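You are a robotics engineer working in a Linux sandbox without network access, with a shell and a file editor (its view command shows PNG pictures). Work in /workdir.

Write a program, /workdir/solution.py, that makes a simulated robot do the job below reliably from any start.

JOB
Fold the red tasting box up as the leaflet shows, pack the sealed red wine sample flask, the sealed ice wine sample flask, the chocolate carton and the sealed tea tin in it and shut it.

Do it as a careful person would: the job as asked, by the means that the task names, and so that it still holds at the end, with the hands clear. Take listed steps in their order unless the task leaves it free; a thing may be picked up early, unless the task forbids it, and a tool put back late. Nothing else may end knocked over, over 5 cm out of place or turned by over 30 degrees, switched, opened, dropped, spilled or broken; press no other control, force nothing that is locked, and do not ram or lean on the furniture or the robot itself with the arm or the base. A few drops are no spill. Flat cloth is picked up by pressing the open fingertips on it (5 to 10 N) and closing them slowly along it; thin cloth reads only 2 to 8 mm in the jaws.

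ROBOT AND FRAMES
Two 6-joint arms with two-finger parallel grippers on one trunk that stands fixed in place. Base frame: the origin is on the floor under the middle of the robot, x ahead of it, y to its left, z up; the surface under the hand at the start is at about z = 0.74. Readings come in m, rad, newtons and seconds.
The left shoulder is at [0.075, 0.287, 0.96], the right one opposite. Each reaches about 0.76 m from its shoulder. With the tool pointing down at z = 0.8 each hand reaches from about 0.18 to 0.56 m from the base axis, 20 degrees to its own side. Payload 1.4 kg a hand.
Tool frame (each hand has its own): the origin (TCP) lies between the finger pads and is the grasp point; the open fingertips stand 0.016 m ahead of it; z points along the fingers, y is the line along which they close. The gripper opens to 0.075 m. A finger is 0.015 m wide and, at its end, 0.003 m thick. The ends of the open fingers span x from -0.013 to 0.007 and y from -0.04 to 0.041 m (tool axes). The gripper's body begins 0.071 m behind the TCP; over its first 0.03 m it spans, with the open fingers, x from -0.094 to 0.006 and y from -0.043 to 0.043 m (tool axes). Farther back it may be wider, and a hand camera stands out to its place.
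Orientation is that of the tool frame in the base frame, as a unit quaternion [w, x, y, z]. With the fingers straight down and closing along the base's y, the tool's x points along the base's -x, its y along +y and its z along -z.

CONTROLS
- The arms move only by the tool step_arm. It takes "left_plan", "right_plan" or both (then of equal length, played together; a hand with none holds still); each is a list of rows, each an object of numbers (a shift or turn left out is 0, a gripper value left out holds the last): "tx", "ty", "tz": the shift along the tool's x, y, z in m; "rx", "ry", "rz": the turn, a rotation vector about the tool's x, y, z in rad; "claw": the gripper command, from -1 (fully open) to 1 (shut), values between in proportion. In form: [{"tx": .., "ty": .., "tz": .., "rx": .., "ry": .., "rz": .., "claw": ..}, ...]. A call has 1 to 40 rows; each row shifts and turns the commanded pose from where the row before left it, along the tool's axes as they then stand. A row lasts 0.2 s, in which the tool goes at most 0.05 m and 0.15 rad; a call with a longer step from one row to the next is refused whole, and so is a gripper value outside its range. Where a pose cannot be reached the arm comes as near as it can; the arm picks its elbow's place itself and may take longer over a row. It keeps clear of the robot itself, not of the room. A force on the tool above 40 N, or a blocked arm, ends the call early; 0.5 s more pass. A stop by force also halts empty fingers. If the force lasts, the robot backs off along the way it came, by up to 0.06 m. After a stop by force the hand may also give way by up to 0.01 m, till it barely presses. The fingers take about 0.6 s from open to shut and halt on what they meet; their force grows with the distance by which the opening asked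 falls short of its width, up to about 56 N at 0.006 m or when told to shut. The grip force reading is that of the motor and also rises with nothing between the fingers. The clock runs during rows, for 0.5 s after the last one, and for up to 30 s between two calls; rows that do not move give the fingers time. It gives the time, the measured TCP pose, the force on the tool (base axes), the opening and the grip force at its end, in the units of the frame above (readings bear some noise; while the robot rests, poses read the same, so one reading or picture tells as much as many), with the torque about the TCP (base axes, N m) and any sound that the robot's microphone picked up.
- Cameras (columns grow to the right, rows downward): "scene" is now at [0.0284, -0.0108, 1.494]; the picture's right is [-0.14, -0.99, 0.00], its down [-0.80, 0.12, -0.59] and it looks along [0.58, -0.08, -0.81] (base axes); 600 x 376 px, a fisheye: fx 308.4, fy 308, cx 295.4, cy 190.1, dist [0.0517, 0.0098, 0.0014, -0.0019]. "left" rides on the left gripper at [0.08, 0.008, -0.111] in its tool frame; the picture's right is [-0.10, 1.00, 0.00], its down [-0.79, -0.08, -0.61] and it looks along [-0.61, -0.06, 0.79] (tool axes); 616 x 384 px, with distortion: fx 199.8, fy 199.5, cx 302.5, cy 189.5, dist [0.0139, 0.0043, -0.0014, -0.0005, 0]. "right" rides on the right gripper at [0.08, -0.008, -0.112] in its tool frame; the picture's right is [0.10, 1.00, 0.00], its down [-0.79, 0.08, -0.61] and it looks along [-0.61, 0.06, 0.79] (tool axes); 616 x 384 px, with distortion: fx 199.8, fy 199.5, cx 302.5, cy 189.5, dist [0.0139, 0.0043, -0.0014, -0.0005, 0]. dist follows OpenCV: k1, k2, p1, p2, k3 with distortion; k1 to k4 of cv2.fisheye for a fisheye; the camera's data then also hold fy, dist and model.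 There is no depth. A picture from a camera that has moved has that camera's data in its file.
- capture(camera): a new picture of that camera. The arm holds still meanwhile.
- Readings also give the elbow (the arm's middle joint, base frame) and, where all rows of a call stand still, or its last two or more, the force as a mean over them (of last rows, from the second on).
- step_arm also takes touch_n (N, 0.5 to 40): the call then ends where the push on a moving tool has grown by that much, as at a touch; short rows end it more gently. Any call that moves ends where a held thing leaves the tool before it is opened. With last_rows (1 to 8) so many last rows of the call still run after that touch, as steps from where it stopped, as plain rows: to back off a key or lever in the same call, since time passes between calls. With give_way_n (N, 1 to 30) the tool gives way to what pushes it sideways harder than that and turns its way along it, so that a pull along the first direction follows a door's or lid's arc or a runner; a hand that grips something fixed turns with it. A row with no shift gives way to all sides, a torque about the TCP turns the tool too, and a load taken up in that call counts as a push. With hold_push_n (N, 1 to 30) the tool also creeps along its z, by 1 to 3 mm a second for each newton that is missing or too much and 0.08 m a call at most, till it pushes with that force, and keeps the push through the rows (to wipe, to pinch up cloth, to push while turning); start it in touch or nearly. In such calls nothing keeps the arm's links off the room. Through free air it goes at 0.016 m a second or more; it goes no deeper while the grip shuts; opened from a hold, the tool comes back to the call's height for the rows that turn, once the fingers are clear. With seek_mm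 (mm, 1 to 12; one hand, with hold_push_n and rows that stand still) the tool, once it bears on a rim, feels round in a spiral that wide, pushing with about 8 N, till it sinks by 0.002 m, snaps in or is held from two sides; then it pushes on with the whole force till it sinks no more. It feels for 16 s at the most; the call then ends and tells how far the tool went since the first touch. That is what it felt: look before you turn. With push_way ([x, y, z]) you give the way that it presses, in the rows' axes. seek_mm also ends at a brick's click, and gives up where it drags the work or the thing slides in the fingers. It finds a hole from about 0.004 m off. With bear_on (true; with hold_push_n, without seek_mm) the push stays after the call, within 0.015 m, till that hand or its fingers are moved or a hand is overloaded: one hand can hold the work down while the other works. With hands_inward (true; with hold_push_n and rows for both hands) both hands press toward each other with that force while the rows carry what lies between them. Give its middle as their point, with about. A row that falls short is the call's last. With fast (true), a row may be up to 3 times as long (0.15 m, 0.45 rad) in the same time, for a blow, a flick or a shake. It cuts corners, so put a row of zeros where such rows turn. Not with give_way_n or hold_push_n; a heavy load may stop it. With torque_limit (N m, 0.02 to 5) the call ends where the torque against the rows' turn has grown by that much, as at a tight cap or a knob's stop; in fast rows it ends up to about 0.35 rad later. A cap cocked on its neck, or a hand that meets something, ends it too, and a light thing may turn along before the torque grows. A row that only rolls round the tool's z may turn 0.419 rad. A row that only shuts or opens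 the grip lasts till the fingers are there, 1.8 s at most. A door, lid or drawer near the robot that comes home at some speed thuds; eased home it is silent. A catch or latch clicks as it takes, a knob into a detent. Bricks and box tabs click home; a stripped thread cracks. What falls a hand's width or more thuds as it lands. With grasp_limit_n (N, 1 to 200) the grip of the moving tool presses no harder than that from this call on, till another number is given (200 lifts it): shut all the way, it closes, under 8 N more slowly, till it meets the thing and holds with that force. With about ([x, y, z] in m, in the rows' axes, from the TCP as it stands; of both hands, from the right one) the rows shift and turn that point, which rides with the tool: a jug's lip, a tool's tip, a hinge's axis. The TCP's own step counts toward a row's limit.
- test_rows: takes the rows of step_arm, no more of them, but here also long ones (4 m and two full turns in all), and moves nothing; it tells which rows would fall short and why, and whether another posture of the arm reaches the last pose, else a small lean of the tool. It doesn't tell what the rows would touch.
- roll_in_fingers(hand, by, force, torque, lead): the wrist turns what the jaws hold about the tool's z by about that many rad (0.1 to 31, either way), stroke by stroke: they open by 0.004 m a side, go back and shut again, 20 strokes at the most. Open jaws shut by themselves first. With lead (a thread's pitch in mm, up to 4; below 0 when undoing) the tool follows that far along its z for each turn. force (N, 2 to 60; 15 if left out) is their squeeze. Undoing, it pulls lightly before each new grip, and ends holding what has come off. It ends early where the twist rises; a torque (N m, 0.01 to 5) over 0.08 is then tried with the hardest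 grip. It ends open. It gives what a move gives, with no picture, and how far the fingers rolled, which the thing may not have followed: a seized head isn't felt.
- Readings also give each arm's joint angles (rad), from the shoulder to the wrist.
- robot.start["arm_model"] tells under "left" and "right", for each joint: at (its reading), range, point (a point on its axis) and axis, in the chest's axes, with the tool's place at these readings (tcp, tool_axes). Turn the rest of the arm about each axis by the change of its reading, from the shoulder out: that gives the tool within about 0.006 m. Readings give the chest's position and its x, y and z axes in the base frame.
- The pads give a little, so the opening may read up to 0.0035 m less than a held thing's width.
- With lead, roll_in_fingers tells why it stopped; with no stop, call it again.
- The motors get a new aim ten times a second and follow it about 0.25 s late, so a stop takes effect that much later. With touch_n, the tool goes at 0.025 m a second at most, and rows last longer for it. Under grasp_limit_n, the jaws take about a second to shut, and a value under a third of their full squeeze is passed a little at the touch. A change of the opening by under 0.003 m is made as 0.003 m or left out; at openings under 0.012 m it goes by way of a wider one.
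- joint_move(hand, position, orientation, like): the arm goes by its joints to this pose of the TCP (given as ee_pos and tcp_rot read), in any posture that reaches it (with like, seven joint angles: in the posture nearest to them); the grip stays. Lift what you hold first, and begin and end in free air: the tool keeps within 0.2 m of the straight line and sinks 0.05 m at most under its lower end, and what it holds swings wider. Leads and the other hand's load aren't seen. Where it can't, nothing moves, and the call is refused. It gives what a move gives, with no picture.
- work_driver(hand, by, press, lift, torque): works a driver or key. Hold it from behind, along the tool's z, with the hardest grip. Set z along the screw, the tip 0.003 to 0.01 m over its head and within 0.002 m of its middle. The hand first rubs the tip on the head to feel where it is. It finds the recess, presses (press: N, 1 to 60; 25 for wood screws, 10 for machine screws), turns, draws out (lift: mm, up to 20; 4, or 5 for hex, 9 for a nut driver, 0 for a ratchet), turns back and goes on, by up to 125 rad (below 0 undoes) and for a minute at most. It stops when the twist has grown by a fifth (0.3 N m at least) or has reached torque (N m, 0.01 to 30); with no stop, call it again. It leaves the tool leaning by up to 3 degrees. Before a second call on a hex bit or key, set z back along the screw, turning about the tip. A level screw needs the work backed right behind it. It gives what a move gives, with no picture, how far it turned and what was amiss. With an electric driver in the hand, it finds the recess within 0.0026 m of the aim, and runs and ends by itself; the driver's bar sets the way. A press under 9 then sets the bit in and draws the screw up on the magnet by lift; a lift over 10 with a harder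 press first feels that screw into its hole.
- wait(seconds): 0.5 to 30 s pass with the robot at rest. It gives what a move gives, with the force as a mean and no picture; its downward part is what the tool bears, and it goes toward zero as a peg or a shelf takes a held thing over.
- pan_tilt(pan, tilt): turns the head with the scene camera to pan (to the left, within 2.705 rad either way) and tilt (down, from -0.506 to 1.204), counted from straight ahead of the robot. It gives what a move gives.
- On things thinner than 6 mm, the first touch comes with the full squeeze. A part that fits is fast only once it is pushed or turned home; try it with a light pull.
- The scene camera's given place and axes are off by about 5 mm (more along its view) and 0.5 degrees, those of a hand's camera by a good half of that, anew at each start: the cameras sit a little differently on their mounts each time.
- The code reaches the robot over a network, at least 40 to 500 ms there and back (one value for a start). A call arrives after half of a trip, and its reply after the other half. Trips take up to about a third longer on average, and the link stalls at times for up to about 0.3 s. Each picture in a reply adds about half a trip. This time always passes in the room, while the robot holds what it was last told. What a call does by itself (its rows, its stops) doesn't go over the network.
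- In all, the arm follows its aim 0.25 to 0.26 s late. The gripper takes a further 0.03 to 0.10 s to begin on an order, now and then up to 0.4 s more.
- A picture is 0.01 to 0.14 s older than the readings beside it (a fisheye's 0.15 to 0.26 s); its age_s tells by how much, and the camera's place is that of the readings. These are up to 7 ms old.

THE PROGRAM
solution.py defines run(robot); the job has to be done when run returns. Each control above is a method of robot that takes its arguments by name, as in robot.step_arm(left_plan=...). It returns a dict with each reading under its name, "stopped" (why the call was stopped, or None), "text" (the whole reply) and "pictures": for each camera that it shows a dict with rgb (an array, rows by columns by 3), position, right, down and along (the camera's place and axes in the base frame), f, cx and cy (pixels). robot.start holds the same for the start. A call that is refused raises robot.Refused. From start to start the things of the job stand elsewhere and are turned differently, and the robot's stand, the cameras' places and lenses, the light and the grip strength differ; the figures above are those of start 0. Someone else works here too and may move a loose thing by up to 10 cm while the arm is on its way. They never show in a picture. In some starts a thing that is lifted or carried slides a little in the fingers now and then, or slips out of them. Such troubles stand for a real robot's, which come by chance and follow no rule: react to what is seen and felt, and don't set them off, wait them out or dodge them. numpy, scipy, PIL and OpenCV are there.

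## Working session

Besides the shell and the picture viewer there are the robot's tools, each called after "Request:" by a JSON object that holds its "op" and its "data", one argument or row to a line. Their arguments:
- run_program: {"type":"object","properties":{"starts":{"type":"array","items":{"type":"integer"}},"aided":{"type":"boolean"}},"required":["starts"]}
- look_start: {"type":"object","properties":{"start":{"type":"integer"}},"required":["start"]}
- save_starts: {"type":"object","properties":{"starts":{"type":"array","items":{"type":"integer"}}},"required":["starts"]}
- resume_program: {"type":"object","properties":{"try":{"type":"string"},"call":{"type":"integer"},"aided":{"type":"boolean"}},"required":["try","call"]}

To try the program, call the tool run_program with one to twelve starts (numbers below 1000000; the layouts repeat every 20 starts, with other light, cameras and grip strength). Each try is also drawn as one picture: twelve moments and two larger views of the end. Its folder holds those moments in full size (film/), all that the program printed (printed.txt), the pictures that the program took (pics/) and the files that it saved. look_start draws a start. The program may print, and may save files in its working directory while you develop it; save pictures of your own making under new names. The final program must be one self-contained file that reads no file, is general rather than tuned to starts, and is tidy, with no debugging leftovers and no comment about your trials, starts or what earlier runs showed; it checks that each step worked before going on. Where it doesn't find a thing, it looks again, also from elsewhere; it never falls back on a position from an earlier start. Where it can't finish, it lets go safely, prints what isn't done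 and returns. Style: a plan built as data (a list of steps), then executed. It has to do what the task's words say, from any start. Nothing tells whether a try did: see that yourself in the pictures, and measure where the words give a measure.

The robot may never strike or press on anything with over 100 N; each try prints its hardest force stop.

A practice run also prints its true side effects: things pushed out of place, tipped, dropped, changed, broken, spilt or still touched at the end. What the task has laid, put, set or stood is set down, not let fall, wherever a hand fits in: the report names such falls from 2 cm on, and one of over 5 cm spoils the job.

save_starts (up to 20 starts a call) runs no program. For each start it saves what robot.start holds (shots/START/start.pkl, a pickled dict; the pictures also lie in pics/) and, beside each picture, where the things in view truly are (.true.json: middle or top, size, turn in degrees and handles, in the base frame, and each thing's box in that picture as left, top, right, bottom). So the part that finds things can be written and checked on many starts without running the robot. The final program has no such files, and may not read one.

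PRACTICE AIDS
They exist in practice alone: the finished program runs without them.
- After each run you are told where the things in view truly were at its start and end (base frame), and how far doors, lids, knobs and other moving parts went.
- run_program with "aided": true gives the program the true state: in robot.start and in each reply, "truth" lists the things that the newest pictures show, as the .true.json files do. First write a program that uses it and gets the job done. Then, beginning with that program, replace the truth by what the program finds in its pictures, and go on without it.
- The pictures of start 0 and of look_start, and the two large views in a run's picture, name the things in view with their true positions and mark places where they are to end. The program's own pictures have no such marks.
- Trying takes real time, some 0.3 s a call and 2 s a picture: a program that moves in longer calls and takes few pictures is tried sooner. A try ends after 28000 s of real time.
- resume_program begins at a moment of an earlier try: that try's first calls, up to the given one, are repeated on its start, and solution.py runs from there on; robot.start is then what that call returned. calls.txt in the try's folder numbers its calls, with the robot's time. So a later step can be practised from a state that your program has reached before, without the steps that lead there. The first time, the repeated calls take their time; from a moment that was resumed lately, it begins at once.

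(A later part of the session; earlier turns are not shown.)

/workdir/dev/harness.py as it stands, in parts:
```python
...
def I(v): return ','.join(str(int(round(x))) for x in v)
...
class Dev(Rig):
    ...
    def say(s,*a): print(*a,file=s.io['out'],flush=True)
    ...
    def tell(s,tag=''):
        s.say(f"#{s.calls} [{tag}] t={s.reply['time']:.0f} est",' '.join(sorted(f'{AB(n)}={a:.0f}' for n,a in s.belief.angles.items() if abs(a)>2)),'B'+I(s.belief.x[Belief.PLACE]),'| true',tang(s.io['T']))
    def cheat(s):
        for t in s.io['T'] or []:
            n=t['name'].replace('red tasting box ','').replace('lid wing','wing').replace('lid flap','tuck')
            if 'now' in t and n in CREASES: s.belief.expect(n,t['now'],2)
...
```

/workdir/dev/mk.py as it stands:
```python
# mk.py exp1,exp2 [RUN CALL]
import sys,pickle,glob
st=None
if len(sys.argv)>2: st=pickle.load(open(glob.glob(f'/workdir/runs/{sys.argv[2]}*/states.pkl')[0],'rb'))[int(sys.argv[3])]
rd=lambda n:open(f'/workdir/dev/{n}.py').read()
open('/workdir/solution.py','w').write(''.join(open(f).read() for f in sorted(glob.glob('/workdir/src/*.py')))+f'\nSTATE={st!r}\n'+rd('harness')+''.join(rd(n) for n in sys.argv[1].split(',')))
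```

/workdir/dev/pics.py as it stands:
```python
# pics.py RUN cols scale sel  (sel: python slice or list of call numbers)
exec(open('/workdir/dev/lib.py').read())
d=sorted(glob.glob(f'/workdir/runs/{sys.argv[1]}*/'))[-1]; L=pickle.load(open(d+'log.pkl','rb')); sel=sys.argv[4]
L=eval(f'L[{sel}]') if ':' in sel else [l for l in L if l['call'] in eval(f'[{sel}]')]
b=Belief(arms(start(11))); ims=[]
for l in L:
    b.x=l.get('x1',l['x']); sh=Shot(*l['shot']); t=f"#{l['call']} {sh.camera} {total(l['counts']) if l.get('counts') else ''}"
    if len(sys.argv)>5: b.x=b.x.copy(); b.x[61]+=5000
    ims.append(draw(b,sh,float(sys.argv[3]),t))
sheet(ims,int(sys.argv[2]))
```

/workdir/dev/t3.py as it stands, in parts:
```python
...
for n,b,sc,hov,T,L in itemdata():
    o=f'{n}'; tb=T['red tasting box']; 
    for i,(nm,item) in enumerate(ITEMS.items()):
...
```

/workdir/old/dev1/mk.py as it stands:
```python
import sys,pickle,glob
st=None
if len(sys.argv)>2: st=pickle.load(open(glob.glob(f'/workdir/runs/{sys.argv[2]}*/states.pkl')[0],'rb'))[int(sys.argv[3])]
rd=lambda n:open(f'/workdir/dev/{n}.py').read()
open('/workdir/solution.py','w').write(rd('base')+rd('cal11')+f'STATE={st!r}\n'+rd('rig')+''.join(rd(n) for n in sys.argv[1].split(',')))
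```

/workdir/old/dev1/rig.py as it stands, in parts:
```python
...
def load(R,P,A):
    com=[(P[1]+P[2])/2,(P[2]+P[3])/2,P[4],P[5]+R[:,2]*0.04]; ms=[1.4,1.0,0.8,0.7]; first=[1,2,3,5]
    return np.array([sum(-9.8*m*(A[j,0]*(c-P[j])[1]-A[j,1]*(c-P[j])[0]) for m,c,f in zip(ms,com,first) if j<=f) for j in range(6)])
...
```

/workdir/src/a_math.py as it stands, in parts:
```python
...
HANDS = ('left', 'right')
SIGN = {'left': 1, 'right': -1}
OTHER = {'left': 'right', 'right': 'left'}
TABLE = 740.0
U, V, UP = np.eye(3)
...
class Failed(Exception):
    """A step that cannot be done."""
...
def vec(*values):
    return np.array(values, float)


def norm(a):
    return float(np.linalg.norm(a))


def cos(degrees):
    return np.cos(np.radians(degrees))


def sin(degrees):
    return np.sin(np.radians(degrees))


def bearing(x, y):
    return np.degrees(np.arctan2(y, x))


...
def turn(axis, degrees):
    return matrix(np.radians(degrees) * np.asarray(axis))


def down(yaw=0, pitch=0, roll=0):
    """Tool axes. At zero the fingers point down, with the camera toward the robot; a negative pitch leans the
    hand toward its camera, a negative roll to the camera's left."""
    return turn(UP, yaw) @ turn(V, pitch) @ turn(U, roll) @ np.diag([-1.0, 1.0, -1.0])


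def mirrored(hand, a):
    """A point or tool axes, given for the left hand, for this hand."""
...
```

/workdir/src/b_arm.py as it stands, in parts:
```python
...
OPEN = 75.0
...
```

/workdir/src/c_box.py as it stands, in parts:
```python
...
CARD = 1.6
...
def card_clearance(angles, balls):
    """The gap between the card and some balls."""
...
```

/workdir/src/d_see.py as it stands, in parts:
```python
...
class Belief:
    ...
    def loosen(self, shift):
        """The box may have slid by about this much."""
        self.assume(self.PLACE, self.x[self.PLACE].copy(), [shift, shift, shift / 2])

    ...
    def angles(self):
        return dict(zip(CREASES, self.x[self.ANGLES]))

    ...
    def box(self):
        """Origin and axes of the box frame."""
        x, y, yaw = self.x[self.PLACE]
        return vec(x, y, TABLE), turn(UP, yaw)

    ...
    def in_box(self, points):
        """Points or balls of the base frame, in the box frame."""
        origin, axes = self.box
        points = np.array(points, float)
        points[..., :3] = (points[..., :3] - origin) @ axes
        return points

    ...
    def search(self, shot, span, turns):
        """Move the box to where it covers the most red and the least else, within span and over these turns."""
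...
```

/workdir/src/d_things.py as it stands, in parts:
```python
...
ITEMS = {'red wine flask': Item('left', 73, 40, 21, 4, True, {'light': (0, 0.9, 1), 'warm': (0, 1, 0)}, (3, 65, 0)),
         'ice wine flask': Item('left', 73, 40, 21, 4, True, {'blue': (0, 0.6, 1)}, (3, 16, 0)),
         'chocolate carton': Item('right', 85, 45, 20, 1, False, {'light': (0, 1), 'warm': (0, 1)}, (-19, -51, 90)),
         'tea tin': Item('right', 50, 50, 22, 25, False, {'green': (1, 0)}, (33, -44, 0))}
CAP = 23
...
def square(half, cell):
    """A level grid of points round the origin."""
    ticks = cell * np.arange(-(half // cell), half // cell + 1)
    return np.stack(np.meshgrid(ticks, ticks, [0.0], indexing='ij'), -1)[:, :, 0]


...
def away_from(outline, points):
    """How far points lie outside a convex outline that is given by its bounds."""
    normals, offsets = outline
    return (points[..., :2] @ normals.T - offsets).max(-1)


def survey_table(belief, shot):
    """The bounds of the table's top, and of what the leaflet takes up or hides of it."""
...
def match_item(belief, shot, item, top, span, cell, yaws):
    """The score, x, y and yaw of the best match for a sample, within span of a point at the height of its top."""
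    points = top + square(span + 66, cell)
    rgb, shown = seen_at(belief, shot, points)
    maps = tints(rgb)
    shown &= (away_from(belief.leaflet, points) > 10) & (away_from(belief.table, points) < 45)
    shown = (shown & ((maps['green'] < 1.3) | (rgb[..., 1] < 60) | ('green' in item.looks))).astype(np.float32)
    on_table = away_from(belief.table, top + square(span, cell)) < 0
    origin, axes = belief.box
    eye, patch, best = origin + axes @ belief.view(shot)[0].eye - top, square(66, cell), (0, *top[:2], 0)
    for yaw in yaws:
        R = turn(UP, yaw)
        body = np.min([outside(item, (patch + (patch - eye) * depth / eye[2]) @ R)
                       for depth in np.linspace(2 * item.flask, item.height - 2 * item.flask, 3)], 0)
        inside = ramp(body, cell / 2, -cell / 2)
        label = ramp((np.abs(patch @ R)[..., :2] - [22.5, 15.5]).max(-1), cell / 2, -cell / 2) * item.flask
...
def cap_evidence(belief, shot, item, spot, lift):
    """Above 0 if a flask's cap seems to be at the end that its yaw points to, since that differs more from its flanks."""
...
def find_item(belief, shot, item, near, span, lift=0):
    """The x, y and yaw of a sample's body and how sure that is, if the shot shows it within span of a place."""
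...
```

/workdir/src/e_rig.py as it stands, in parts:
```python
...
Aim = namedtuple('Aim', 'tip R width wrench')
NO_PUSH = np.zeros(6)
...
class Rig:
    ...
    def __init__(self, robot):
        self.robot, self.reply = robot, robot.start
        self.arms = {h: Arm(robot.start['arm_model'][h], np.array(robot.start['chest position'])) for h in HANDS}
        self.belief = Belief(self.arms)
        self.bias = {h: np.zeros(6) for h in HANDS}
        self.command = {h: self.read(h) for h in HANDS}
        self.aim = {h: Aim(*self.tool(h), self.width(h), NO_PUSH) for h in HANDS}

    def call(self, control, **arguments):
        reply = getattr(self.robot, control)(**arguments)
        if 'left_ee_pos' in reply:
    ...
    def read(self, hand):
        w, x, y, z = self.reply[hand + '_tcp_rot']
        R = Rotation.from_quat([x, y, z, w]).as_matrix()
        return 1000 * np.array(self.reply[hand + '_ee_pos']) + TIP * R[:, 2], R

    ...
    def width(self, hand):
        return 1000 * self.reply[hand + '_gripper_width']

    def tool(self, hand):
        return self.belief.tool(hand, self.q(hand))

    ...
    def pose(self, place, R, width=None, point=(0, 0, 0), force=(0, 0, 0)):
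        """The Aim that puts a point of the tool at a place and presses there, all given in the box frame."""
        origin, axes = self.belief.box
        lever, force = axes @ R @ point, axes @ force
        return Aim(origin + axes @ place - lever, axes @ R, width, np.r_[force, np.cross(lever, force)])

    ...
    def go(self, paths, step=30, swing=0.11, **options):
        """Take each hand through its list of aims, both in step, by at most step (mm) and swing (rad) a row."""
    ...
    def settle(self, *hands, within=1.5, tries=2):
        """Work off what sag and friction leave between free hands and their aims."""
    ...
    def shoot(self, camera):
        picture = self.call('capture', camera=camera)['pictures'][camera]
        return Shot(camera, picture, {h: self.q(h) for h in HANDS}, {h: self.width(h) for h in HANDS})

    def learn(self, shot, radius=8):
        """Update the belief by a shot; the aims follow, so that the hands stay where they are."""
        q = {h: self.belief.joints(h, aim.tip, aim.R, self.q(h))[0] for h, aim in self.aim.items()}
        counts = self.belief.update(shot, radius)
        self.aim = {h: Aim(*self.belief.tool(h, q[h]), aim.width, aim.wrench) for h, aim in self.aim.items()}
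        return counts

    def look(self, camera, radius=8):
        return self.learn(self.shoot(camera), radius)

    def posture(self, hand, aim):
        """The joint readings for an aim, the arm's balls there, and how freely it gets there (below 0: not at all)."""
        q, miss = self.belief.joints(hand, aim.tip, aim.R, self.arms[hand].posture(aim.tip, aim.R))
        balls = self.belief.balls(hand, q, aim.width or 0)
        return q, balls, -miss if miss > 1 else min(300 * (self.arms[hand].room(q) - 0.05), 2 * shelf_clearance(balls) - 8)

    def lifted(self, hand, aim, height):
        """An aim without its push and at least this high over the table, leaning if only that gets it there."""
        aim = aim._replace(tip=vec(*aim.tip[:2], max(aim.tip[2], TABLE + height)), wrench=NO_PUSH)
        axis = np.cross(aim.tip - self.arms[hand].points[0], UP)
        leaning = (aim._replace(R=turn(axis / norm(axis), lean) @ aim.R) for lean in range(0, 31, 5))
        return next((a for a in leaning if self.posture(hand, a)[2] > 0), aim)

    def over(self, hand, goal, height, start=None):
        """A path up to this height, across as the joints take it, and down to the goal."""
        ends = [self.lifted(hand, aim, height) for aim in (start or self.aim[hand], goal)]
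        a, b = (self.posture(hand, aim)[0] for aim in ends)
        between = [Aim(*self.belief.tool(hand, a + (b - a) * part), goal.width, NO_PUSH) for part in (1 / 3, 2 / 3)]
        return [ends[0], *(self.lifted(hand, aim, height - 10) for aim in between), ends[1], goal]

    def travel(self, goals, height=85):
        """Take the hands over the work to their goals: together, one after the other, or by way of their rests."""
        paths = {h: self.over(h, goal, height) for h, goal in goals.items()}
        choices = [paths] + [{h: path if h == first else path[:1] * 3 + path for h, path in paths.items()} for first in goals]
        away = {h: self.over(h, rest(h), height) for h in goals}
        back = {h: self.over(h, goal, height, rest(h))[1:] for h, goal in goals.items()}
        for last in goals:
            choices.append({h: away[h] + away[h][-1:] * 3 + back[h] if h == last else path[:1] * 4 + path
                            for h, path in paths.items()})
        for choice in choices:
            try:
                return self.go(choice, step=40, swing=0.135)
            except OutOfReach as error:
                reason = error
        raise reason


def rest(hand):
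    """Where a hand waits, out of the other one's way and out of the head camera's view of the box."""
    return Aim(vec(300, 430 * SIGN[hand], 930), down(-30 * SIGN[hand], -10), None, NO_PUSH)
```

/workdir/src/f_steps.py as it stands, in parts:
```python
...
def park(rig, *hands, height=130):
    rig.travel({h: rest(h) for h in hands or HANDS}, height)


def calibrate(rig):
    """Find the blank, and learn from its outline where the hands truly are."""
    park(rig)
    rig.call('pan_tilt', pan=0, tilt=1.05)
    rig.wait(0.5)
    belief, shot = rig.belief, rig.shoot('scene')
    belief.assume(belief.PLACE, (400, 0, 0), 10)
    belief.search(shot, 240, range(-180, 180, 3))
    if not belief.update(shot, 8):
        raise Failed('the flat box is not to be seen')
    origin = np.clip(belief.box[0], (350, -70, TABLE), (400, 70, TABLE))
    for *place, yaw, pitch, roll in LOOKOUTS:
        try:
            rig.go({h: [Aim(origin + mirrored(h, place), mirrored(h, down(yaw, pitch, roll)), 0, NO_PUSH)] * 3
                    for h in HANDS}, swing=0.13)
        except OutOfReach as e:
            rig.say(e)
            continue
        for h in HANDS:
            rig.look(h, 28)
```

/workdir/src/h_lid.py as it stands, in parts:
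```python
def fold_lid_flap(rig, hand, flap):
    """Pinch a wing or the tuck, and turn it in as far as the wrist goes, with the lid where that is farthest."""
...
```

View /workdir/view/a.jpg

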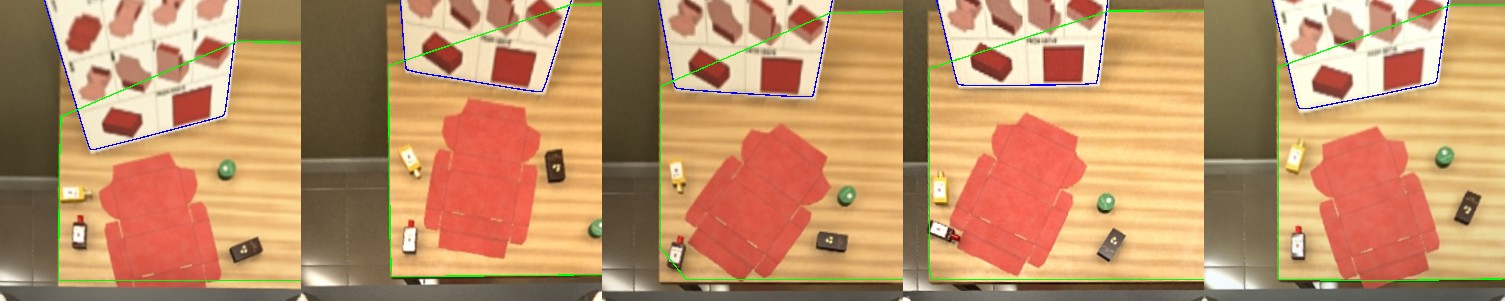

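```bash
cd /workdir; python3 - <<'EOF'
s=open('src/d_things.py').read()
s=s.replace("(away_from(belief.leaflet, points) > 10)","(away_from(belief.leaflet, points) > 30)")
s=s.replace("top + square(span, cell)) < 0","top + square(span, cell)) < 12")
open('src/d_things.py','w').write(s)

s=open('src/e_rig.py').read()
s=s.replace("""        self.aim = {h: Aim(*self.tool(h), self.width(h), NO_PUSH) for h in HANDS}

    def call""","""        self.aim = {h: Aim(*self.tool(h), self.width(h), NO_PUSH) for h in HANDS}
        self.spots = {}

    def call""")
old=s[s.index("    def over(self"):s.index("    def travel(self")]
new='''    def card_gap(self, hand, aim):
        return card_clearance(self.belief.angles, self.belief.in_box(self.posture(hand, aim)[1]))

    def over(self, hand, goal, height, start=None):
        """A path up to this height, or as much higher as the card needs, across as the joints take it, and down."""
        for level in range(height, 251, 30):
            ends = [self.lifted(hand, aim, level) for aim in (start or self.aim[hand], goal)]
            a, b = (self.posture(hand, aim)[0] for aim in ends)
            across = [self.lifted(hand, Aim(*self.belief.tool(hand, a + (b - a) * k / 9), goal.width, NO_PUSH), level - 10)
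                      for k in range(1, 9)]
            if all(self.card_gap(hand, aim) > 14 for aim in across):
                break
        return [ends[0], across[2], across[5], ends[1], goal]

'''
s=s.replace(old,new)
open('src/e_rig.py','w').write(s)

s=open('src/f_steps.py').read()
s=s.replace("""        for h in HANDS:
            rig.look(h, 28)
""","""        for h in HANDS:
            rig.look(h, 28)
    belief.table, belief.leaflet = survey_table(belief, shot)
""")
open('src/f_steps.py','w').write(s)
EOF
cat > src/i_pack.py <<'EOF'
# ---------------------------------------------------------------- packing

GRIP_HEIGHT = 7


def sight(rig, name, shot, near, span, lift=0):
    """Look for a sample in a shot. If it is there, note the x and y of its body and the way its cap points."""
    item = ITEMS[name]
    spot, score = find_item(rig.belief, shot, item, near, span, lift)
    rig.say('sight', name[:4], shot.camera, rig.belief.in_box(spot)[:2].round(), spot[2], round(score, 2), round(cap_evidence(rig.belief, shot, item, spot, lift), 2) if item.flask else '')
    if score > 0.4:
        rig.spots[name] = spot + 180 * UP * (item.flask and cap_evidence(rig.belief, shot, item, spot, lift) < 0)
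    return score > 0.4


def middle(item, spot):
    """The middle of a sample, cap included, on the table."""
    return vec(*spot[:2], TABLE) + turn(UP, spot[2]) @ U * item.flask * CAP / 2


def grip_room(rig, hand, aim):
    """How much room the joints, the elbow's bend and the card leave a hand there."""
    q, balls, free = rig.posture(hand, aim)
    return min(free, 30 * (q[2] - 0.3), 8 + card_clearance(rig.belief.angles, rig.belief.in_box(balls)), 15)


def pick_up(rig, name, goal):
    """Take a sample by its sides, leaning as suits both where it lies and goal(yaw, pitch), where it is to go."""
    item, hand = ITEMS[name], ITEMS[name].hand

    def grip(yaw, pitch):
        spot = rig.spots[name]
        if item.length != item.width:
            yaw = spot[2] + 180 * round((yaw - spot[2]) / 180)
        return Aim(vec(*spot[:2], TABLE + GRIP_HEIGHT), down(yaw, pitch), item.width + 22, NO_PUSH)

    def room(way):
        return min(grip_room(rig, hand, aim) for aim in (grip(*way), goal(*way))) - abs(way[1]) / 10 + cos(way[0]) / 2

    yaws = rig.spots[name][2] + np.arange(0, 360, 30 if item.length == item.width else 180)
    way = max(((yaw, pitch) for yaw in yaws for pitch in range(-40, 31, 10)), key=room)
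    rig.say('way', way, round(room(way)))
    rig.travel({hand: rig.lifted(hand, grip(*way), 85)})
    if not sight(rig, name, rig.shoot(hand), rig.spots[name], 120):
        raise Failed(f'the {name} is no longer where it was')
    for height in (item.height + 14, GRIP_HEIGHT):
        rig.go({hand: [rig.lifted(hand, grip(*way), height)]}, step=20)
        rig.settle(hand, within=2.5, tries=1)
        before = rig.spots[name]
        if not sight(rig, name, rig.shoot(hand), before, 30) or norm((rig.spots[name] - before)[:2]) > 12:
            raise Failed(f'the {name} has moved')
    rig.go({hand: [rig.aim[hand]._replace(width=0)] * 2}, grasp_limit_n=10)
    if abs(rig.width(hand) - item.width) > 6:
        raise Failed(f'the fingers have missed the {name}')
    return way


def carry(rig, name, goal):
    """Pick a sample up and set its middle down where the fingertips of goal(yaw, pitch) are."""
    item, hand = ITEMS[name], ITEMS[name].hand
    way = pick_up(rig, name, goal)
    rig.travel({hand: rig.lifted(hand, goal(*way)._replace(width=0), 75)}, 75)
    shot = rig.shoot(hand)
    rig.belief.loosen(4)
    rig.learn(shot, 12)
    tip, R = rig.tool(hand)
    offset = 0
    if sight(rig, name, shot, tip, 18, tip[2] - TABLE - GRIP_HEIGHT):
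        offset = (middle(item, rig.spots[name]) - tip) @ np.cross(R[:, 1], UP)
    aim = goal(*way)
    aim = aim._replace(tip=aim.tip - offset * np.cross(aim.R[:, 1], UP))
    rig.go({hand: [rig.lifted(hand, aim._replace(width=0), 66)]})
    rig.settle(hand)
    rig.go({hand: [aim._replace(width=0, wrench=vec(0, 0, -1, 0, 0, 0))]}, step=12)
    rig.go({hand: [aim] * 3 + [rig.lifted(hand, aim, 85)]}, step=15, grasp_limit_n=200)
    shot = rig.shoot(hand)
    rig.belief.loosen(3)
    rig.learn(shot, 12)
    if not sight(rig, name, shot, aim.tip, 24):
        raise Failed(f'the {name} is not to be seen where it was put')


def pack(rig, name):
    item = ITEMS[name]
    u, v, yaw = item.berth
    carry(rig, name, lambda _, pitch: rig.pose((u, v, CARD + GRIP_HEIGHT), down(yaw, pitch), item.width + 8))
    rig.tell(name)


EOF
cat > dev/e7.py <<'EOF'
def titems(g):
    T={t['name']:t for t in g.io['T'] or []}; b=T.get('red tasting box')
    if b: g.say(' '.join(f"{n.replace('sealed ','')[:3]} {I((np.array(t['centre'])-b['centre'])*1000@turn(UP,b['yaw']+90))},{t['yaw']-b['yaw']:.0f}" for n,t in T.items() if 'sealed' in n or 'choc' in n))
def main(g):
    g.spots={}
    park(g)
    shot=g.shoot('scene'); b=g.belief
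    b.loosen(4); g.say(g.learn(shot) is not None)
    b.table,b.leaflet=survey_table(b,shot)
    for name,item in ITEMS.items(): sight(g,name,shot,(430,230*SIGN[item.hand]),300)
    for name,item in ITEMS.items():
        if name[0]=='c': park(g,'left',height=85)
        pack(g,name); titems(g)
    park(g); g.shoot('scene')
EOF
python3 dev/mk.py e7 022 152; ls runs/022*; sed -n 150,156p runs/022*/calls.txt | cut -c1-120
```

```text
calls.txt
film
film.png
log.pkl
out.txt
pics
printed.txt
solution.py
states.pkl
150 295.5 s capture
151 300.6 s step_arm
152 300.7 s capture
153 301.2 s capture
154 306.2 s step_arm
155 308.0 s step_arm
156 308.1 s capture
```

Request:
{"op": "resume_program", "data": {
  "try": "022_start8",
  "call": 153,
  "aided": true
}}

```text
start 8: the program ran to its end; ended at 333 s after 24 calls; force stops 0; side effects: none; picture: runs/025_start8/film.png
truly, at the start (base frame, m): red tasting box middle [0.406, 0.012, 0.741], turned -95.0 degrees; sealed red wine sample flask middle [0.348, 0.291, 0.75], turned -89.0 degrees; red tasting box inside top [0.408, 0.012, 0.742], turned -95.0 degrees; sealed ice wine sample flask middle [0.5, 0.269, 0.75], turned -99.0 degrees; chocolate carton middle [0.305, -0.2, 0.75], turned 175.0 degrees; sealed tea tin middle [0.508, -0.208, 0.751], turned 47.0 degrees; red tasting box left front ear middle [0.327, 0.152, 0.741], turned to -0.0 degrees (shut 90.0, open 0.0); red tasting box right front ear middle [0.303, -0.11, 0.741], turned to -0.0 degrees (shut 90.0, open 0.0); red tasting box wall top middle [0.288, 0.023, 0.741], turned to -0.0 degrees (shut 90.0, open 0.0); red tasting box front wall middle [0.316, 0.021, 0.741], turned to -0.0 degrees (shut 90.0, open 0.0); red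 tasting box left side middle [0.419, 0.144, 0.741], turned to 0.0 degrees (shut 90.0, open 0.0); red tasting box inner wall middle [0.26, 0.026, 0.741], turned to -0.0 degrees (shut 90.0, open 0.0); red tasting box right side middle [0.394, -0.119, 0.741], turned to 0.0 degrees (shut 90.0, open 0.0); red tasting box left back ear middle [0.508, 0.135, 0.741], turned to 0.0 degrees (shut 90.0, open 0.0); red tasting box back wall middle [0.497, 0.004, 0.741], turned to -0.0 degrees (shut 90.0, open 0.0); red tasting box right back ear middle [0.484, -0.127, 0.741], turned to 0.0 degrees (shut 90.0, open 0.0)
truly, at the end (base frame, m): red tasting box middle [0.349, 0.027, 0.741], turned -95.0 degrees; sealed red wine sample flask middle [0.358, 0.089, 0.752], turned -94.0 degrees; red tasting box inside top [0.351, 0.027, 0.742], turned -95.0 degrees; sealed ice wine sample flask middle [0.412, 0.293, 0.75], turned -99.0 degrees; chocolate carton middle [0.305, -0.2, 0.75], turned 175.0 degrees; sealed tea tin middle [0.508, -0.208, 0.751], turned 47.0 degrees; red tasting box left lid wing middle [0.519, 0.134, 0.808], turned to 0.1 degrees (shut 90.0, open 0.0); red tasting box left back ear middle [0.419, 0.098, 0.766], turned to 88.6 degrees (shut 90.0, open 0.0); red tasting box left side middle [0.359, 0.132, 0.767], turned to 91.5 degrees (shut 90.0, open 0.0); red tasting box lid middle [0.506, 0.013, 0.806], turned to -0.2 degrees (shut 90.0, open 0.0); red tasting box back wall middle [0.435, 0.019, 0.756], turned to 35.3 degrees (shut 90.0, open 0.0); red tasting box lid flap middle [0.573, 0.006, 0.854], turned to 0.0 degrees (shut 90.0, open 0.0); red tasting box wall top middle [0.287, 0.032, 0.793], turned to 79.4 degrees (shut 90.0, open 0.0); red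 tasting box front wall middle [0.285, 0.033, 0.767], turned to 89.6 degrees (shut 90.0, open 0.0); red tasting box right back ear middle [0.405, -0.056, 0.766], turned to 88.6 degrees (shut 90.0, open 0.0); red tasting box right lid wing middle [0.497, -0.109, 0.808], turned to 0.6 degrees (shut 90.0, open 0.0)
truly, parts that move: red tasting box left front ear turns from 90 (shut) to 0 (open) degrees: -0 at the start, -0 to 89.6 on the way, 89.6 at the end; red tasting box right front ear turns from 90 (shut) to 0 (open) degrees: -0 at the start, -0 to -0 on the way, -0 at the end; red tasting box wall top turns from 90 (shut) to 0 (open) degrees: -0 at the start, -0 to 88.3 on the way, 79.4 at the end; red tasting box front wall turns from 90 (shut) to 0 (open) degrees: -0 at the start, -0 to 89.6 on the way, 89.6 at the end; red tasting box left side turns from 90 (shut) to 0 (open) degrees: 0 at the start, 0 to 91.5 on the way, 91.5 at the end; red tasting box inner wall turns from 90 (shut) to 0 (open) degrees: -0 at the start, -0 to 99.7 on the way, 99.7 at the end; red tasting box right side turns from 90 (shut) to 0 (open) degrees: 0 at the start, 0 to 91.5 on the way, 91.5 at the end; red tasting box left back ear turns from 90 (shut) to 0 (open) degrees: 0 at the start, 0 to 89.4 on the way, 88.6 at the end
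```

```bash
cd /workdir; ls runs | tail -4; cut -d'|' -f1 runs/025*/out.txt; python3 dev/pics.py 025 3 0.8 : raw
```

```text
023_start115
023_start117
023_start118
025_start8
True
sight red  scene [-36. 262.] 0.0 0.72 2.33
sight ice  scene [118. 255.] 169.5 0.8 -0.22
sight choc scene [ -26. -229.] 84.0 0.66 
sight tea  scene [ 183. -221.] 0.0 0.77 
way (np.float64(0.0), 0) 8
sight red  left [-36. 262.] 0.0 0.65 3.06
#157 pick_up l -35,264,37 e 1,2,2 F -3,1,1 w62 
sight red  left [-36. 261.] 0.0 0.66 2.77
#160 pick_up l -34,263,7 e 2,2,0 F -1,0,0 w62 
sight red  left [-35. 262.] 0.0 0.64 2.49
#163 pick_up l -37,261,6 e -1,-1,-1 F -1,0,0 w40 
sight red  left [ 5. 68.] -1.5 0.61 1.55
#166 carry l -14,67,60 e -3,2,-6 F 2,-1,-2 w40 
#169 carry l -9,63,12 e 3,-2,3 F 0,1,0 w40 
#170 carry l -12,65,86 e 0,0,1 F 1,-2,0 w48 
sight red  left [-8. 63.] -4.5 0.67 2.04
#171 [red wine flask] t=327 est BW=35 FW=90 IW=90 LBE=81 LFE=90 LS=90 RBE=86 RFE=90 RS=91 WT=90 B348,25,-5 
red 4,63,11,1 ice 129,254,9,-4 cho -24,-230,9,270 tea 179,-220,10,142
way (np.float64(349.5), 0) 15
sight ice  left [119. 256.] 171.0 0.84 -0.36
#174 pick_up l 123,251,42 e 4,-4,7 F 5,0,-1 w62 
sight ice  left [ 89. 268.] 171.0 0.33 0.37
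#176 File "solution.py", line 1344, in run / File "solution.py", line 1359, in main / File "solution.py", line 1287, in pack / File "solution.py", line 1262, in carry / File "solution.py", line 1252, in pick_up <run_path>.Failed: the ice wine flask has moved
```

View /workdir/view/a.jpg

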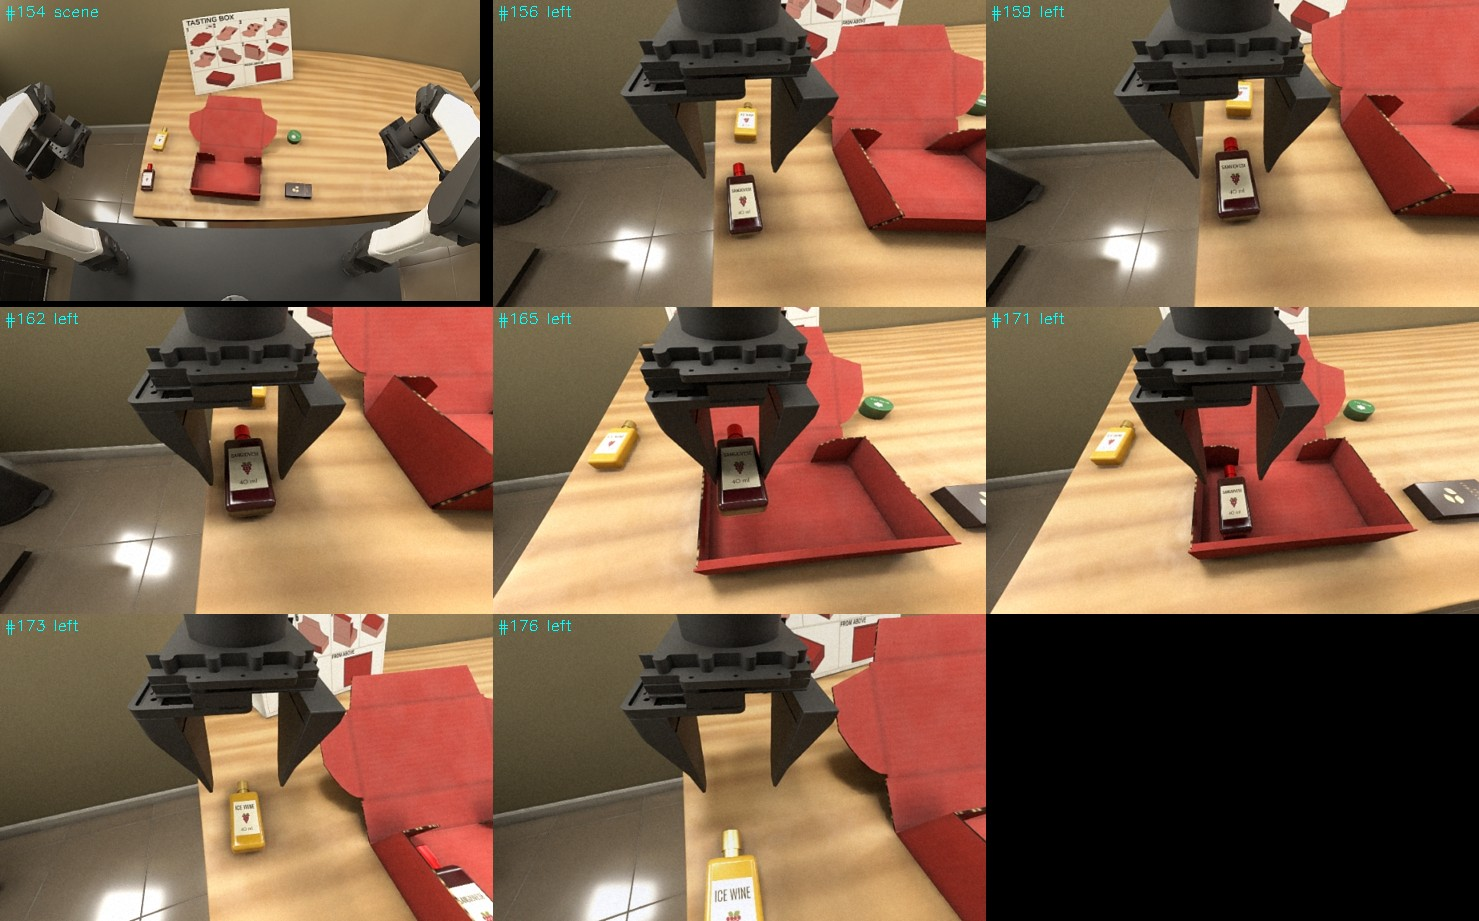

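```bash
cd /workdir; python3 - <<'EOF'
s=open('src/i_pack.py').read()
a=s.index("def sight("); b=s.index("def grip_room(")
moved=s[a:b]; s=s[:a]+s[b:]
s=s.replace('''def pack(rig, name):
    item = ITEMS[name]
    u, v, yaw = item.berth
''','''def is_packed(rig, name):
    if name not in rig.spots:
        return False
    u, v, _ = rig.belief.in_box(footprint(ITEMS[name], rig.spots[name])).T
    return -57 < u.min() and u.max() < 64 and np.abs(v).max() < 103


def pack(rig, name):
    item = ITEMS[name]
    u, v, yaw = item.berth
    locate(rig, name, survey(rig))
''')
open('src/i_pack.py','w').write(s)
f=open('src/f_steps.py').read()
f+=moved+'''def footprint(item, spot):
    """Points round a sample, cap included, on the table."""
    half = vec(item.length + item.flask * CAP, item.width, 0) / 2 - item.corner * (U + V)
    rays = np.array([turn(UP, angle) @ U for angle in range(10, 360, 20)])
    return middle(item, spot) + (np.sign(rays) * half + item.corner * rays) @ turn(UP, spot[2]).T


def survey(rig):
    """Take the hands out of the way and find the box again with the head camera. Gives the shot."""
    park(rig)
    shot = rig.shoot('scene')
    rig.belief.loosen(5)
    if not rig.learn(shot):
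        rig.belief.search(shot, 140, range(-45, 46, 3))
        if not rig.learn(shot):
            raise Failed('the box does not look as it should')
    return shot


def locate(rig, name, shot):
    """Find a sample in a shot of the head camera, or else with its hand's camera from a few places over the table."""
    hand, origin = ITEMS[name].hand, rig.belief.box[0]
    if sight(rig, name, shot, (430, origin[1] + 200 * SIGN[hand]), 330):
        return
    for x, y in ((320, 0), (300, 240), (480, 240), (480, 0), (380, 400)):
        above = vec(x, origin[1] + y * SIGN[hand], TABLE)
        rig.travel({hand: rig.lifted(hand, Aim(above, down(), OPEN, NO_PUSH), 150)})
        if sight(rig, name, rig.shoot(hand), above - 40 * U, 150):
            return
    raise Failed(f'the {name} is nowhere to be seen')


'''
f=f.replace("""    if score > 0.4:
        rig.spots[name] = spot + 180 * UP * (item.flask and cap_evidence(rig.belief, shot, item, spot, lift) < 0)
    return score > 0.4
""","""    rig.spots.pop(name, None)
    if score > 0.4:
        rig.spots[name] = spot + 180 * UP * (item.flask and cap_evidence(rig.belief, shot, item, spot, lift) < 0)
    return name in rig.spots
""")
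open('src/f_steps.py','w').write(f)
EOF
cat > src/z_run.py <<'EOF'
# ---------------------------------------------------------------- the job

# A step: what it is for, what does it, what tells that it is done, and what both of these are given.
Step = namedtuple('Step', 'purpose act done arguments')
PLAN = [*(Step(f'pack the {name}', pack, is_packed, (name,)) for name in ITEMS)]


def let_go(rig):
    """Stop pressing, set down what is held, open the fingers and lift both hands."""
    for hand in HANDS:
        aim, width = Aim(*rig.tool(hand), rig.aim[hand].width, NO_PUSH), rig.width(hand)
        if width - aim.width > 30:
            aim = aim._replace(tip=vec(*aim.tip[:2], TABLE + GRIP_HEIGHT))
        opened = aim._replace(width=min(width + 14, OPEN))
        rig.go({hand: [aim] + [opened] * 3 + [rig.lifted(hand, opened, 85)]}, step=15, grasp_limit_n=200)


def carry_out(rig, step, tries=5):
    """Work at a step till it is done."""
    for _ in range(tries):
        try:
            step.act(rig, *step.arguments)
            if step.done(rig, *step.arguments):
                return
            rig.say('NOT DONE', step.purpose)
        except (Failed, rig.robot.Refused) as error:
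            rig.say(f'#{rig.calls} {step.purpose}: {error}')
            let_go(rig)
    raise Failed(f'{tries} tries were not enough')


EOF
cat > dev/e7.py <<'EOF'
def main(g):
    for step in PLAN[1:]: carry_out(g,step); g.titems()
    survey(g)
EOF
python3 - <<'EOF'
s=open('/workdir/dev/harness.py').read()
s=s.replace("    def cheat(s):","""    def titems(s):
        T={t['name']:t for t in s.io['T'] or []}; b=T.get('red tasting box')
        if b: s.say('items',' '.join(f"{n.replace('sealed ','')[:3]} {I((np.array(t['centre'])-b['centre'])*1000@turn(UP,b['yaw']+90))},{t['yaw']-b['yaw']:.0f}" for n,t in T.items() if 'sealed' in n or 'choc' in n))
    def cheat(s):""")
open('/workdir/dev/harness.py','w').write(s)
EOF
python3 dev/mk.py e7 025 176; tail -2 runs/025*/calls.txt
```

```text
176 332.9 s step_arm
177 332.9 s capture
```

Request:
{"op": "resume_program", "data": {
  "try": "025_start8",
  "call": 177,
  "aided": true
}}

```text
start 8: the program ran to its end; ended at 410 s after 53 calls; force stops 0; side effects: none; picture: runs/026_start8/film.png
truly, at the start (base frame, m): red tasting box middle [0.406, 0.012, 0.741], turned -95.0 degrees; sealed red wine sample flask middle [0.348, 0.291, 0.75], turned -89.0 degrees; red tasting box inside top [0.408, 0.012, 0.742], turned -95.0 degrees; sealed ice wine sample flask middle [0.5, 0.269, 0.75], turned -99.0 degrees; chocolate carton middle [0.305, -0.2, 0.75], turned 175.0 degrees; sealed tea tin middle [0.508, -0.208, 0.751], turned 47.0 degrees; red tasting box left front ear middle [0.327, 0.152, 0.741], turned to -0.0 degrees (shut 90.0, open 0.0); red tasting box right front ear middle [0.303, -0.11, 0.741], turned to -0.0 degrees (shut 90.0, open 0.0); red tasting box wall top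 middle [0.288, 0.023, 0.741], turned to -0.0 degrees (shut 90.0, open 0.0); red tasting box front wall middle [0.316, 0.021, 0.741], turned to -0.0 degrees (shut 90.0, open 0.0); red tasting box left side middle [0.419, 0.144, 0.741], turned to 0.0 degrees (shut 90.0, open 0.0); red tasting box inner wall middle [0.26, 0.026, 0.741], turned to -0.0 degrees (shut 90.0, open 0.0); red tasting box right side middle [0.394, -0.119, 0.741], turned to 0.0 degrees (shut 90.0, open 0.0); red tasting box left back ear middle [0.508, 0.135, 0.741], turned to 0.0 degrees (shut 90.0, open 0.0); red tasting box back wall middle [0.497, 0.004, 0.741], turned to -0.0 degrees (shut 90.0, open 0.0); red tasting box right back ear middle [0.484, -0.127, 0.741], turned to 0.0 degrees (shut 90.0, open 0.0)
truly, at the end (base frame, m): red tasting box middle [0.344, 0.033, 0.741], turned -93.0 degrees; sealed red wine sample flask middle [0.355, 0.095, 0.752], turned -95.0 degrees; red tasting box inside top [0.346, 0.033, 0.742], turned -93.0 degrees; sealed ice wine sample flask middle [0.35, 0.045, 0.752], turned -94.0 degrees; chocolate carton middle [0.323, -0.02, 0.752], turned 177.0 degrees; sealed tea tin middle [0.374, -0.014, 0.753], turned 73.0 degrees; red tasting box left side middle [0.351, 0.138, 0.767], turned to 91.5 degrees (shut 90.0, open 0.0); red tasting box left lid wing middle [0.513, 0.145, 0.805], turned to 0.1 degrees (shut 90.0, open 0.0); red tasting box left back ear middle [0.412, 0.106, 0.766], turned to 88.5 degrees (shut 90.0, open 0.0); red tasting box right side middle [0.338, -0.073, 0.767], turned to 91.5 degrees (shut 90.0, open 0.0); red tasting box right lid wing middle [0.498, -0.099, 0.805], turned to 0.3 degrees (shut 90.0, open 0.0); red tasting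 box wall top middle [0.282, 0.036, 0.793], turned to 79.5 degrees (shut 90.0, open 0.0); red tasting box inner wall middle [0.285, 0.036, 0.768], turned to 99.7 degrees (shut 90.0, open 0.0); red tasting box front wall middle [0.28, 0.036, 0.767], turned to 89.6 degrees (shut 90.0, open 0.0); red tasting box right back ear middle [0.403, -0.049, 0.766], turned to 88.5 degrees (shut 90.0, open 0.0)
truly, parts that move: red tasting box left front ear turns from 90 (shut) to 0 (open) degrees: -0 at the start, -0 to 89.6 on the way, 89.6 at the end; red tasting box right front ear turns from 90 (shut) to 0 (open) degrees: -0 at the start, -0 to -0 on the way, -0 at the end; red tasting box wall top turns from 90 (shut) to 0 (open) degrees: -0 at the start, -0 to 79.5 on the way, 79.5 at the end; red tasting box front wall turns from 90 (shut) to 0 (open) degrees: -0 at the start, -0 to 89.6 on the way, 89.6 at the end; red tasting box left side turns from 90 (shut) to 0 (open) degrees: 0 at the start, 0 to 91.5 on the way, 91.5 at the end; red tasting box inner wall turns from 90 (shut) to 0 (open) degrees: -0 at the start, -0 to 99.7 on the way, 99.7 at the end; red tasting box right side turns from 90 (shut) to 0 (open) degrees: 0 at the start, 0 to 91.5 on the way, 91.5 at the end; red tasting box left back ear turns from 90 (shut) to 0 (open) degrees: 0 at the start, 0 to 88.6 on the way, 88.5 at the end
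```

```bash
cd /workdir; cut -d'|' -f1 runs/026*/out.txt | grep -v pick_up; python3 dev/pics.py 026 3 0.8 -9: raw; tail -1 runs/026*/calls.txt
```

```text
sight ice  scene [ 28. 272.] 169.5 0.8 -0.32
way (np.float64(349.5), 0) 15
sight ice  left [ 29. 271.] 171.0 0.84 -0.39
sight ice  left [ 29. 271.] 171.0 0.85 -0.37
sight ice  left [ 29. 271.] 169.5 0.85 -0.35
sight ice  left [ 5. 20.] -3.0 0.76 0.73
#189 carry l -13,19,58 e -2,3,-8 F 2,-2,-2 w40 
#191 carry l -8,15,11 e 2,-1,3 F -1,0,-1 w40 
#192 carry l -10,16,84 e 0,0,-1 F 0,-1,0 w48 
sight ice  left [-8. 17.] -6.0 0.77 1.04
#193 [ice wine flask] t=356 est BW=35 FW=90 IW=90 LBE=81 LFE=90 LS=90 RBE=86 RFE=90 RS=91 WT=90 B348,25,-5 
items red 3,67,11,-1 ice 3,16,11,0 cho -24,-230,9,270 tea 179,-220,10,142
sight choc scene [ -26. -229.] 84.0 0.66 
way (np.float64(84.0), 0) 6
sight choc right [ -24. -230.] 84.0 0.72 
sight choc right [ -23. -231.] 84.0 0.75 
sight choc right [ -22. -231.] 84.0 0.68 
sight choc right [-17. -50.] 84.0 0.59 
#206 carry r -18,-50,64 e 1,3,-2 F 0,-1,0 w45 
#209 carry r -20,-53,11 e -1,0,2 F 0,0,0 w45 
#210 carry r -19,-54,83 e 0,-2,-2 F 0,1,-1 w53 
sight choc right [-19. -51.] 85.5 0.57 
#211 [chocolate carton] t=382 est BW=35 FW=90 IW=90 LBE=81 LFE=90 LS=90 RBE=86 RFE=90 RS=91 WT=90 B345,27,-6 
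items red 4,67,11,0 ice 3,16,11,0 cho -19,-51,11,270 tea 185,-216,10,143
sight tea  scene [ 190. -217.] 0.0 0.77 
way (np.float64(330.0), -20) 13
sight tea  right [ 187. -215.] 0.0 0.8 
sight tea  right [ 185. -214.] 0.0 0.77 
sight tea  right [ 184. -214.] 0.0 0.76 
sight tea  right [ 34. -48.] 0.0 0.74 
#224 carry r 35,-43,65 e 0,1,-1 F -1,-2,0 w49 
#225 carry r 34,-44,8 e -1,0,-1 F 0,0,0 w49 
#226 carry r 35,-44,81 e 0,0,-4 F 0,0,-1 w58 
sight tea  right [ 38. -44.] 0.0 0.73 
#227 [tea tin] t=405 est BW=35 FW=90 IW=90 LBE=81 LFE=90 LS=90 RBE=86 RFE=90 RS=91 WT=90 B342,33,-4 
items red 8,62,11,-2 ice 5,12,11,-1 cho -18,-54,11,270 tea 32,-45,12,166
230 410.1 s capture
```

View /workdir/view/a.jpg

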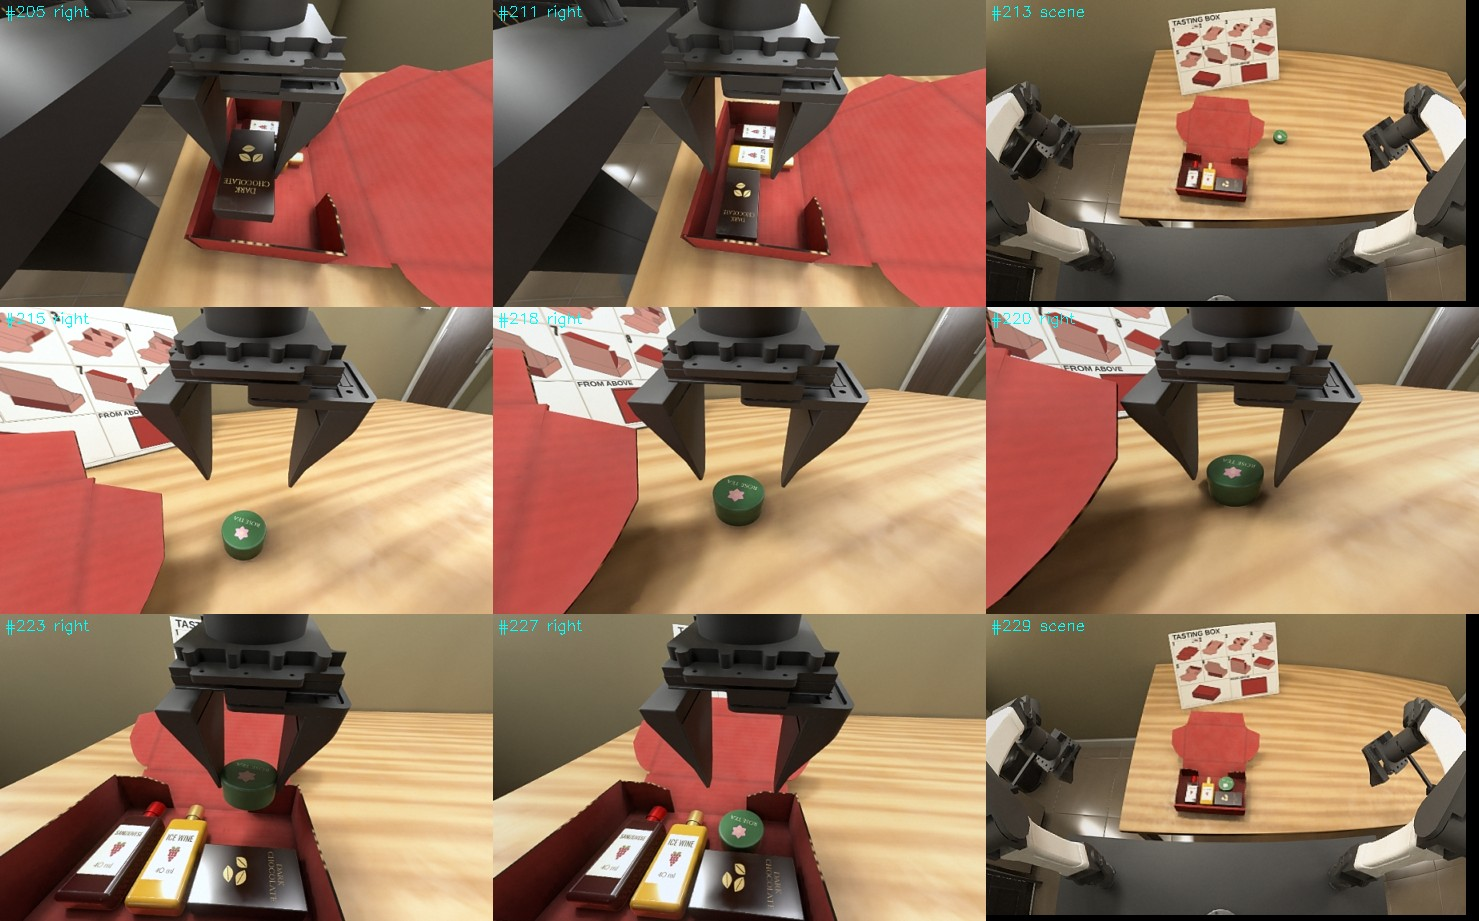

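```bash
cd /workdir; python3 - <<'EOF'
exec(open('/workdir/dev/lib.py').read())
L=pickle.load(open(glob.glob('runs/026*/log.pkl')[0],'rb'))
for l in L[-7:]:
    T={t['name']:t for t in l['truth']}; print(l['call'],T['red tasting box']['centre'],T['red tasting box']['yaw'])
EOF
cat >> src/h_lid.py <<'EOF'
def shut_lid(rig, hand):
    """Straddle the lid's front crease, draw the lid over with the far finger, squeeze the tuck in with the near one,
    and lower it behind the front wall."""
    v, R0 = 20 * SIGN[hand], mirrored(hand, down(-90, -20))
    ahead = np.sign(R0[0, 1]) * V
    back, lid, tuck = (rig.belief.angles[crease] for crease in ('back wall', 'lid', 'tuck'))

    def ray(angle):
        return vec(cos(angle), 0, sin(angle))

    def corner(back, lid):
        return vec(65, v, 1) + 52 * ray(back) + 121.2 * ray(back + lid)

    def behind(back, lid, lean, off=0, lift=0):
        place = corner(back, lid) - 27 * ray(max(back + lid, 90 - lean)) + (off + 1) * U + lift * UP
        return rig.pose(place, turn(V, lean) @ R0, OPEN, ahead * OPEN / 2)

    def squeeze(lid, tuck, gape=0):
        far, near = corner(90, lid) - 27 * ray(90 + lid), corner(90, lid) + 27 * ray(90 + lid + tuck)
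        width = norm(far - near) + CARD + gape
        return rig.pose(far + ray(lid), turn(V, -bearing(*(far - near)[::2])) @ R0, width, ahead * width / 2)

    rig.travel({hand: behind(back, lid, -10, 18, 72), OTHER[hand]: rest(OTHER[hand])}, 130)
    rig.belief.loosen(3)
    rig.look(hand, 12)
    rig.tell('before')
    back, lid, tuck = (rig.belief.angles[crease] for crease in ('back wall', 'lid', 'tuck'))
    rig.go({hand: [behind(back, lid, -10, 18)]}, step=20)
    rig.settle(hand, within=2.5, tries=1)
    def note(): rig.shoot(hand); rig.shoot(OTHER[hand])
    rig.travel({OTHER[hand]: rig.pose((0, -190 * SIGN[hand], 110), mirrored(OTHER[hand], down(-75, -35)), OPEN)})
    note()
    rig.go({hand: [behind(*stage) for stage in ((back, lid, -10), (70, 34, -5), (86, 46, 0))]}, step=12)
    note()
    rig.go({hand: [behind(90, 58, 0)]}, step=12)
    rig.settle(hand, within=2.5, tries=1)
    note()
    rig.go({hand: [squeeze(58, a) for a in np.linspace(tuck, 112, 6)]}, step=8)
    note()
    rig.go({hand: [squeeze(68, 110), squeeze(77, 104)]}, step=8)
    note()
    rig.go({hand: [squeeze(77, 104, 25)] * 2 + [rig.pose((-30, v, 54), turn(V, 10) @ R0, 60, ahead * 30, -3 * UP)]}, step=8)
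    note()
    rig.go({hand: [rig.pose((-30, v, 90), turn(V, 10) @ R0, 60, ahead * 30)]}, step=8)
    note()
    rig.tell('shut')


EOF
cat > dev/e8.py <<'EOF'
def main(g):
    fold_lid_flap(g,'left','left wing')
    fold_lid_flap(g,'right','right wing')
    fold_lid_flap(g,'right','tuck'); g.titems()
    shut_lid(g,'left')
EOF
python3 dev/mk.py e8 026 229; python3 dev/dry.py 8
```

```text
213 [0.347, 0.026, 0.741] -96.0
215 [0.347, 0.026, 0.741] -96.0
218 [0.347, 0.026, 0.741] -96.0
220 [0.347, 0.026, 0.741] -96.0
223 [0.344, 0.033, 0.741] -93.0
227 [0.344, 0.033, 0.741] -93.0
229 [0.344, 0.033, 0.741] -93.0
8 left wing 108 (45, 42) 146 30 ; right wing 130 (45, 42) 142 10 ; tuck 140 (45, 15) 110 25 ; far 66 sim s 105
```

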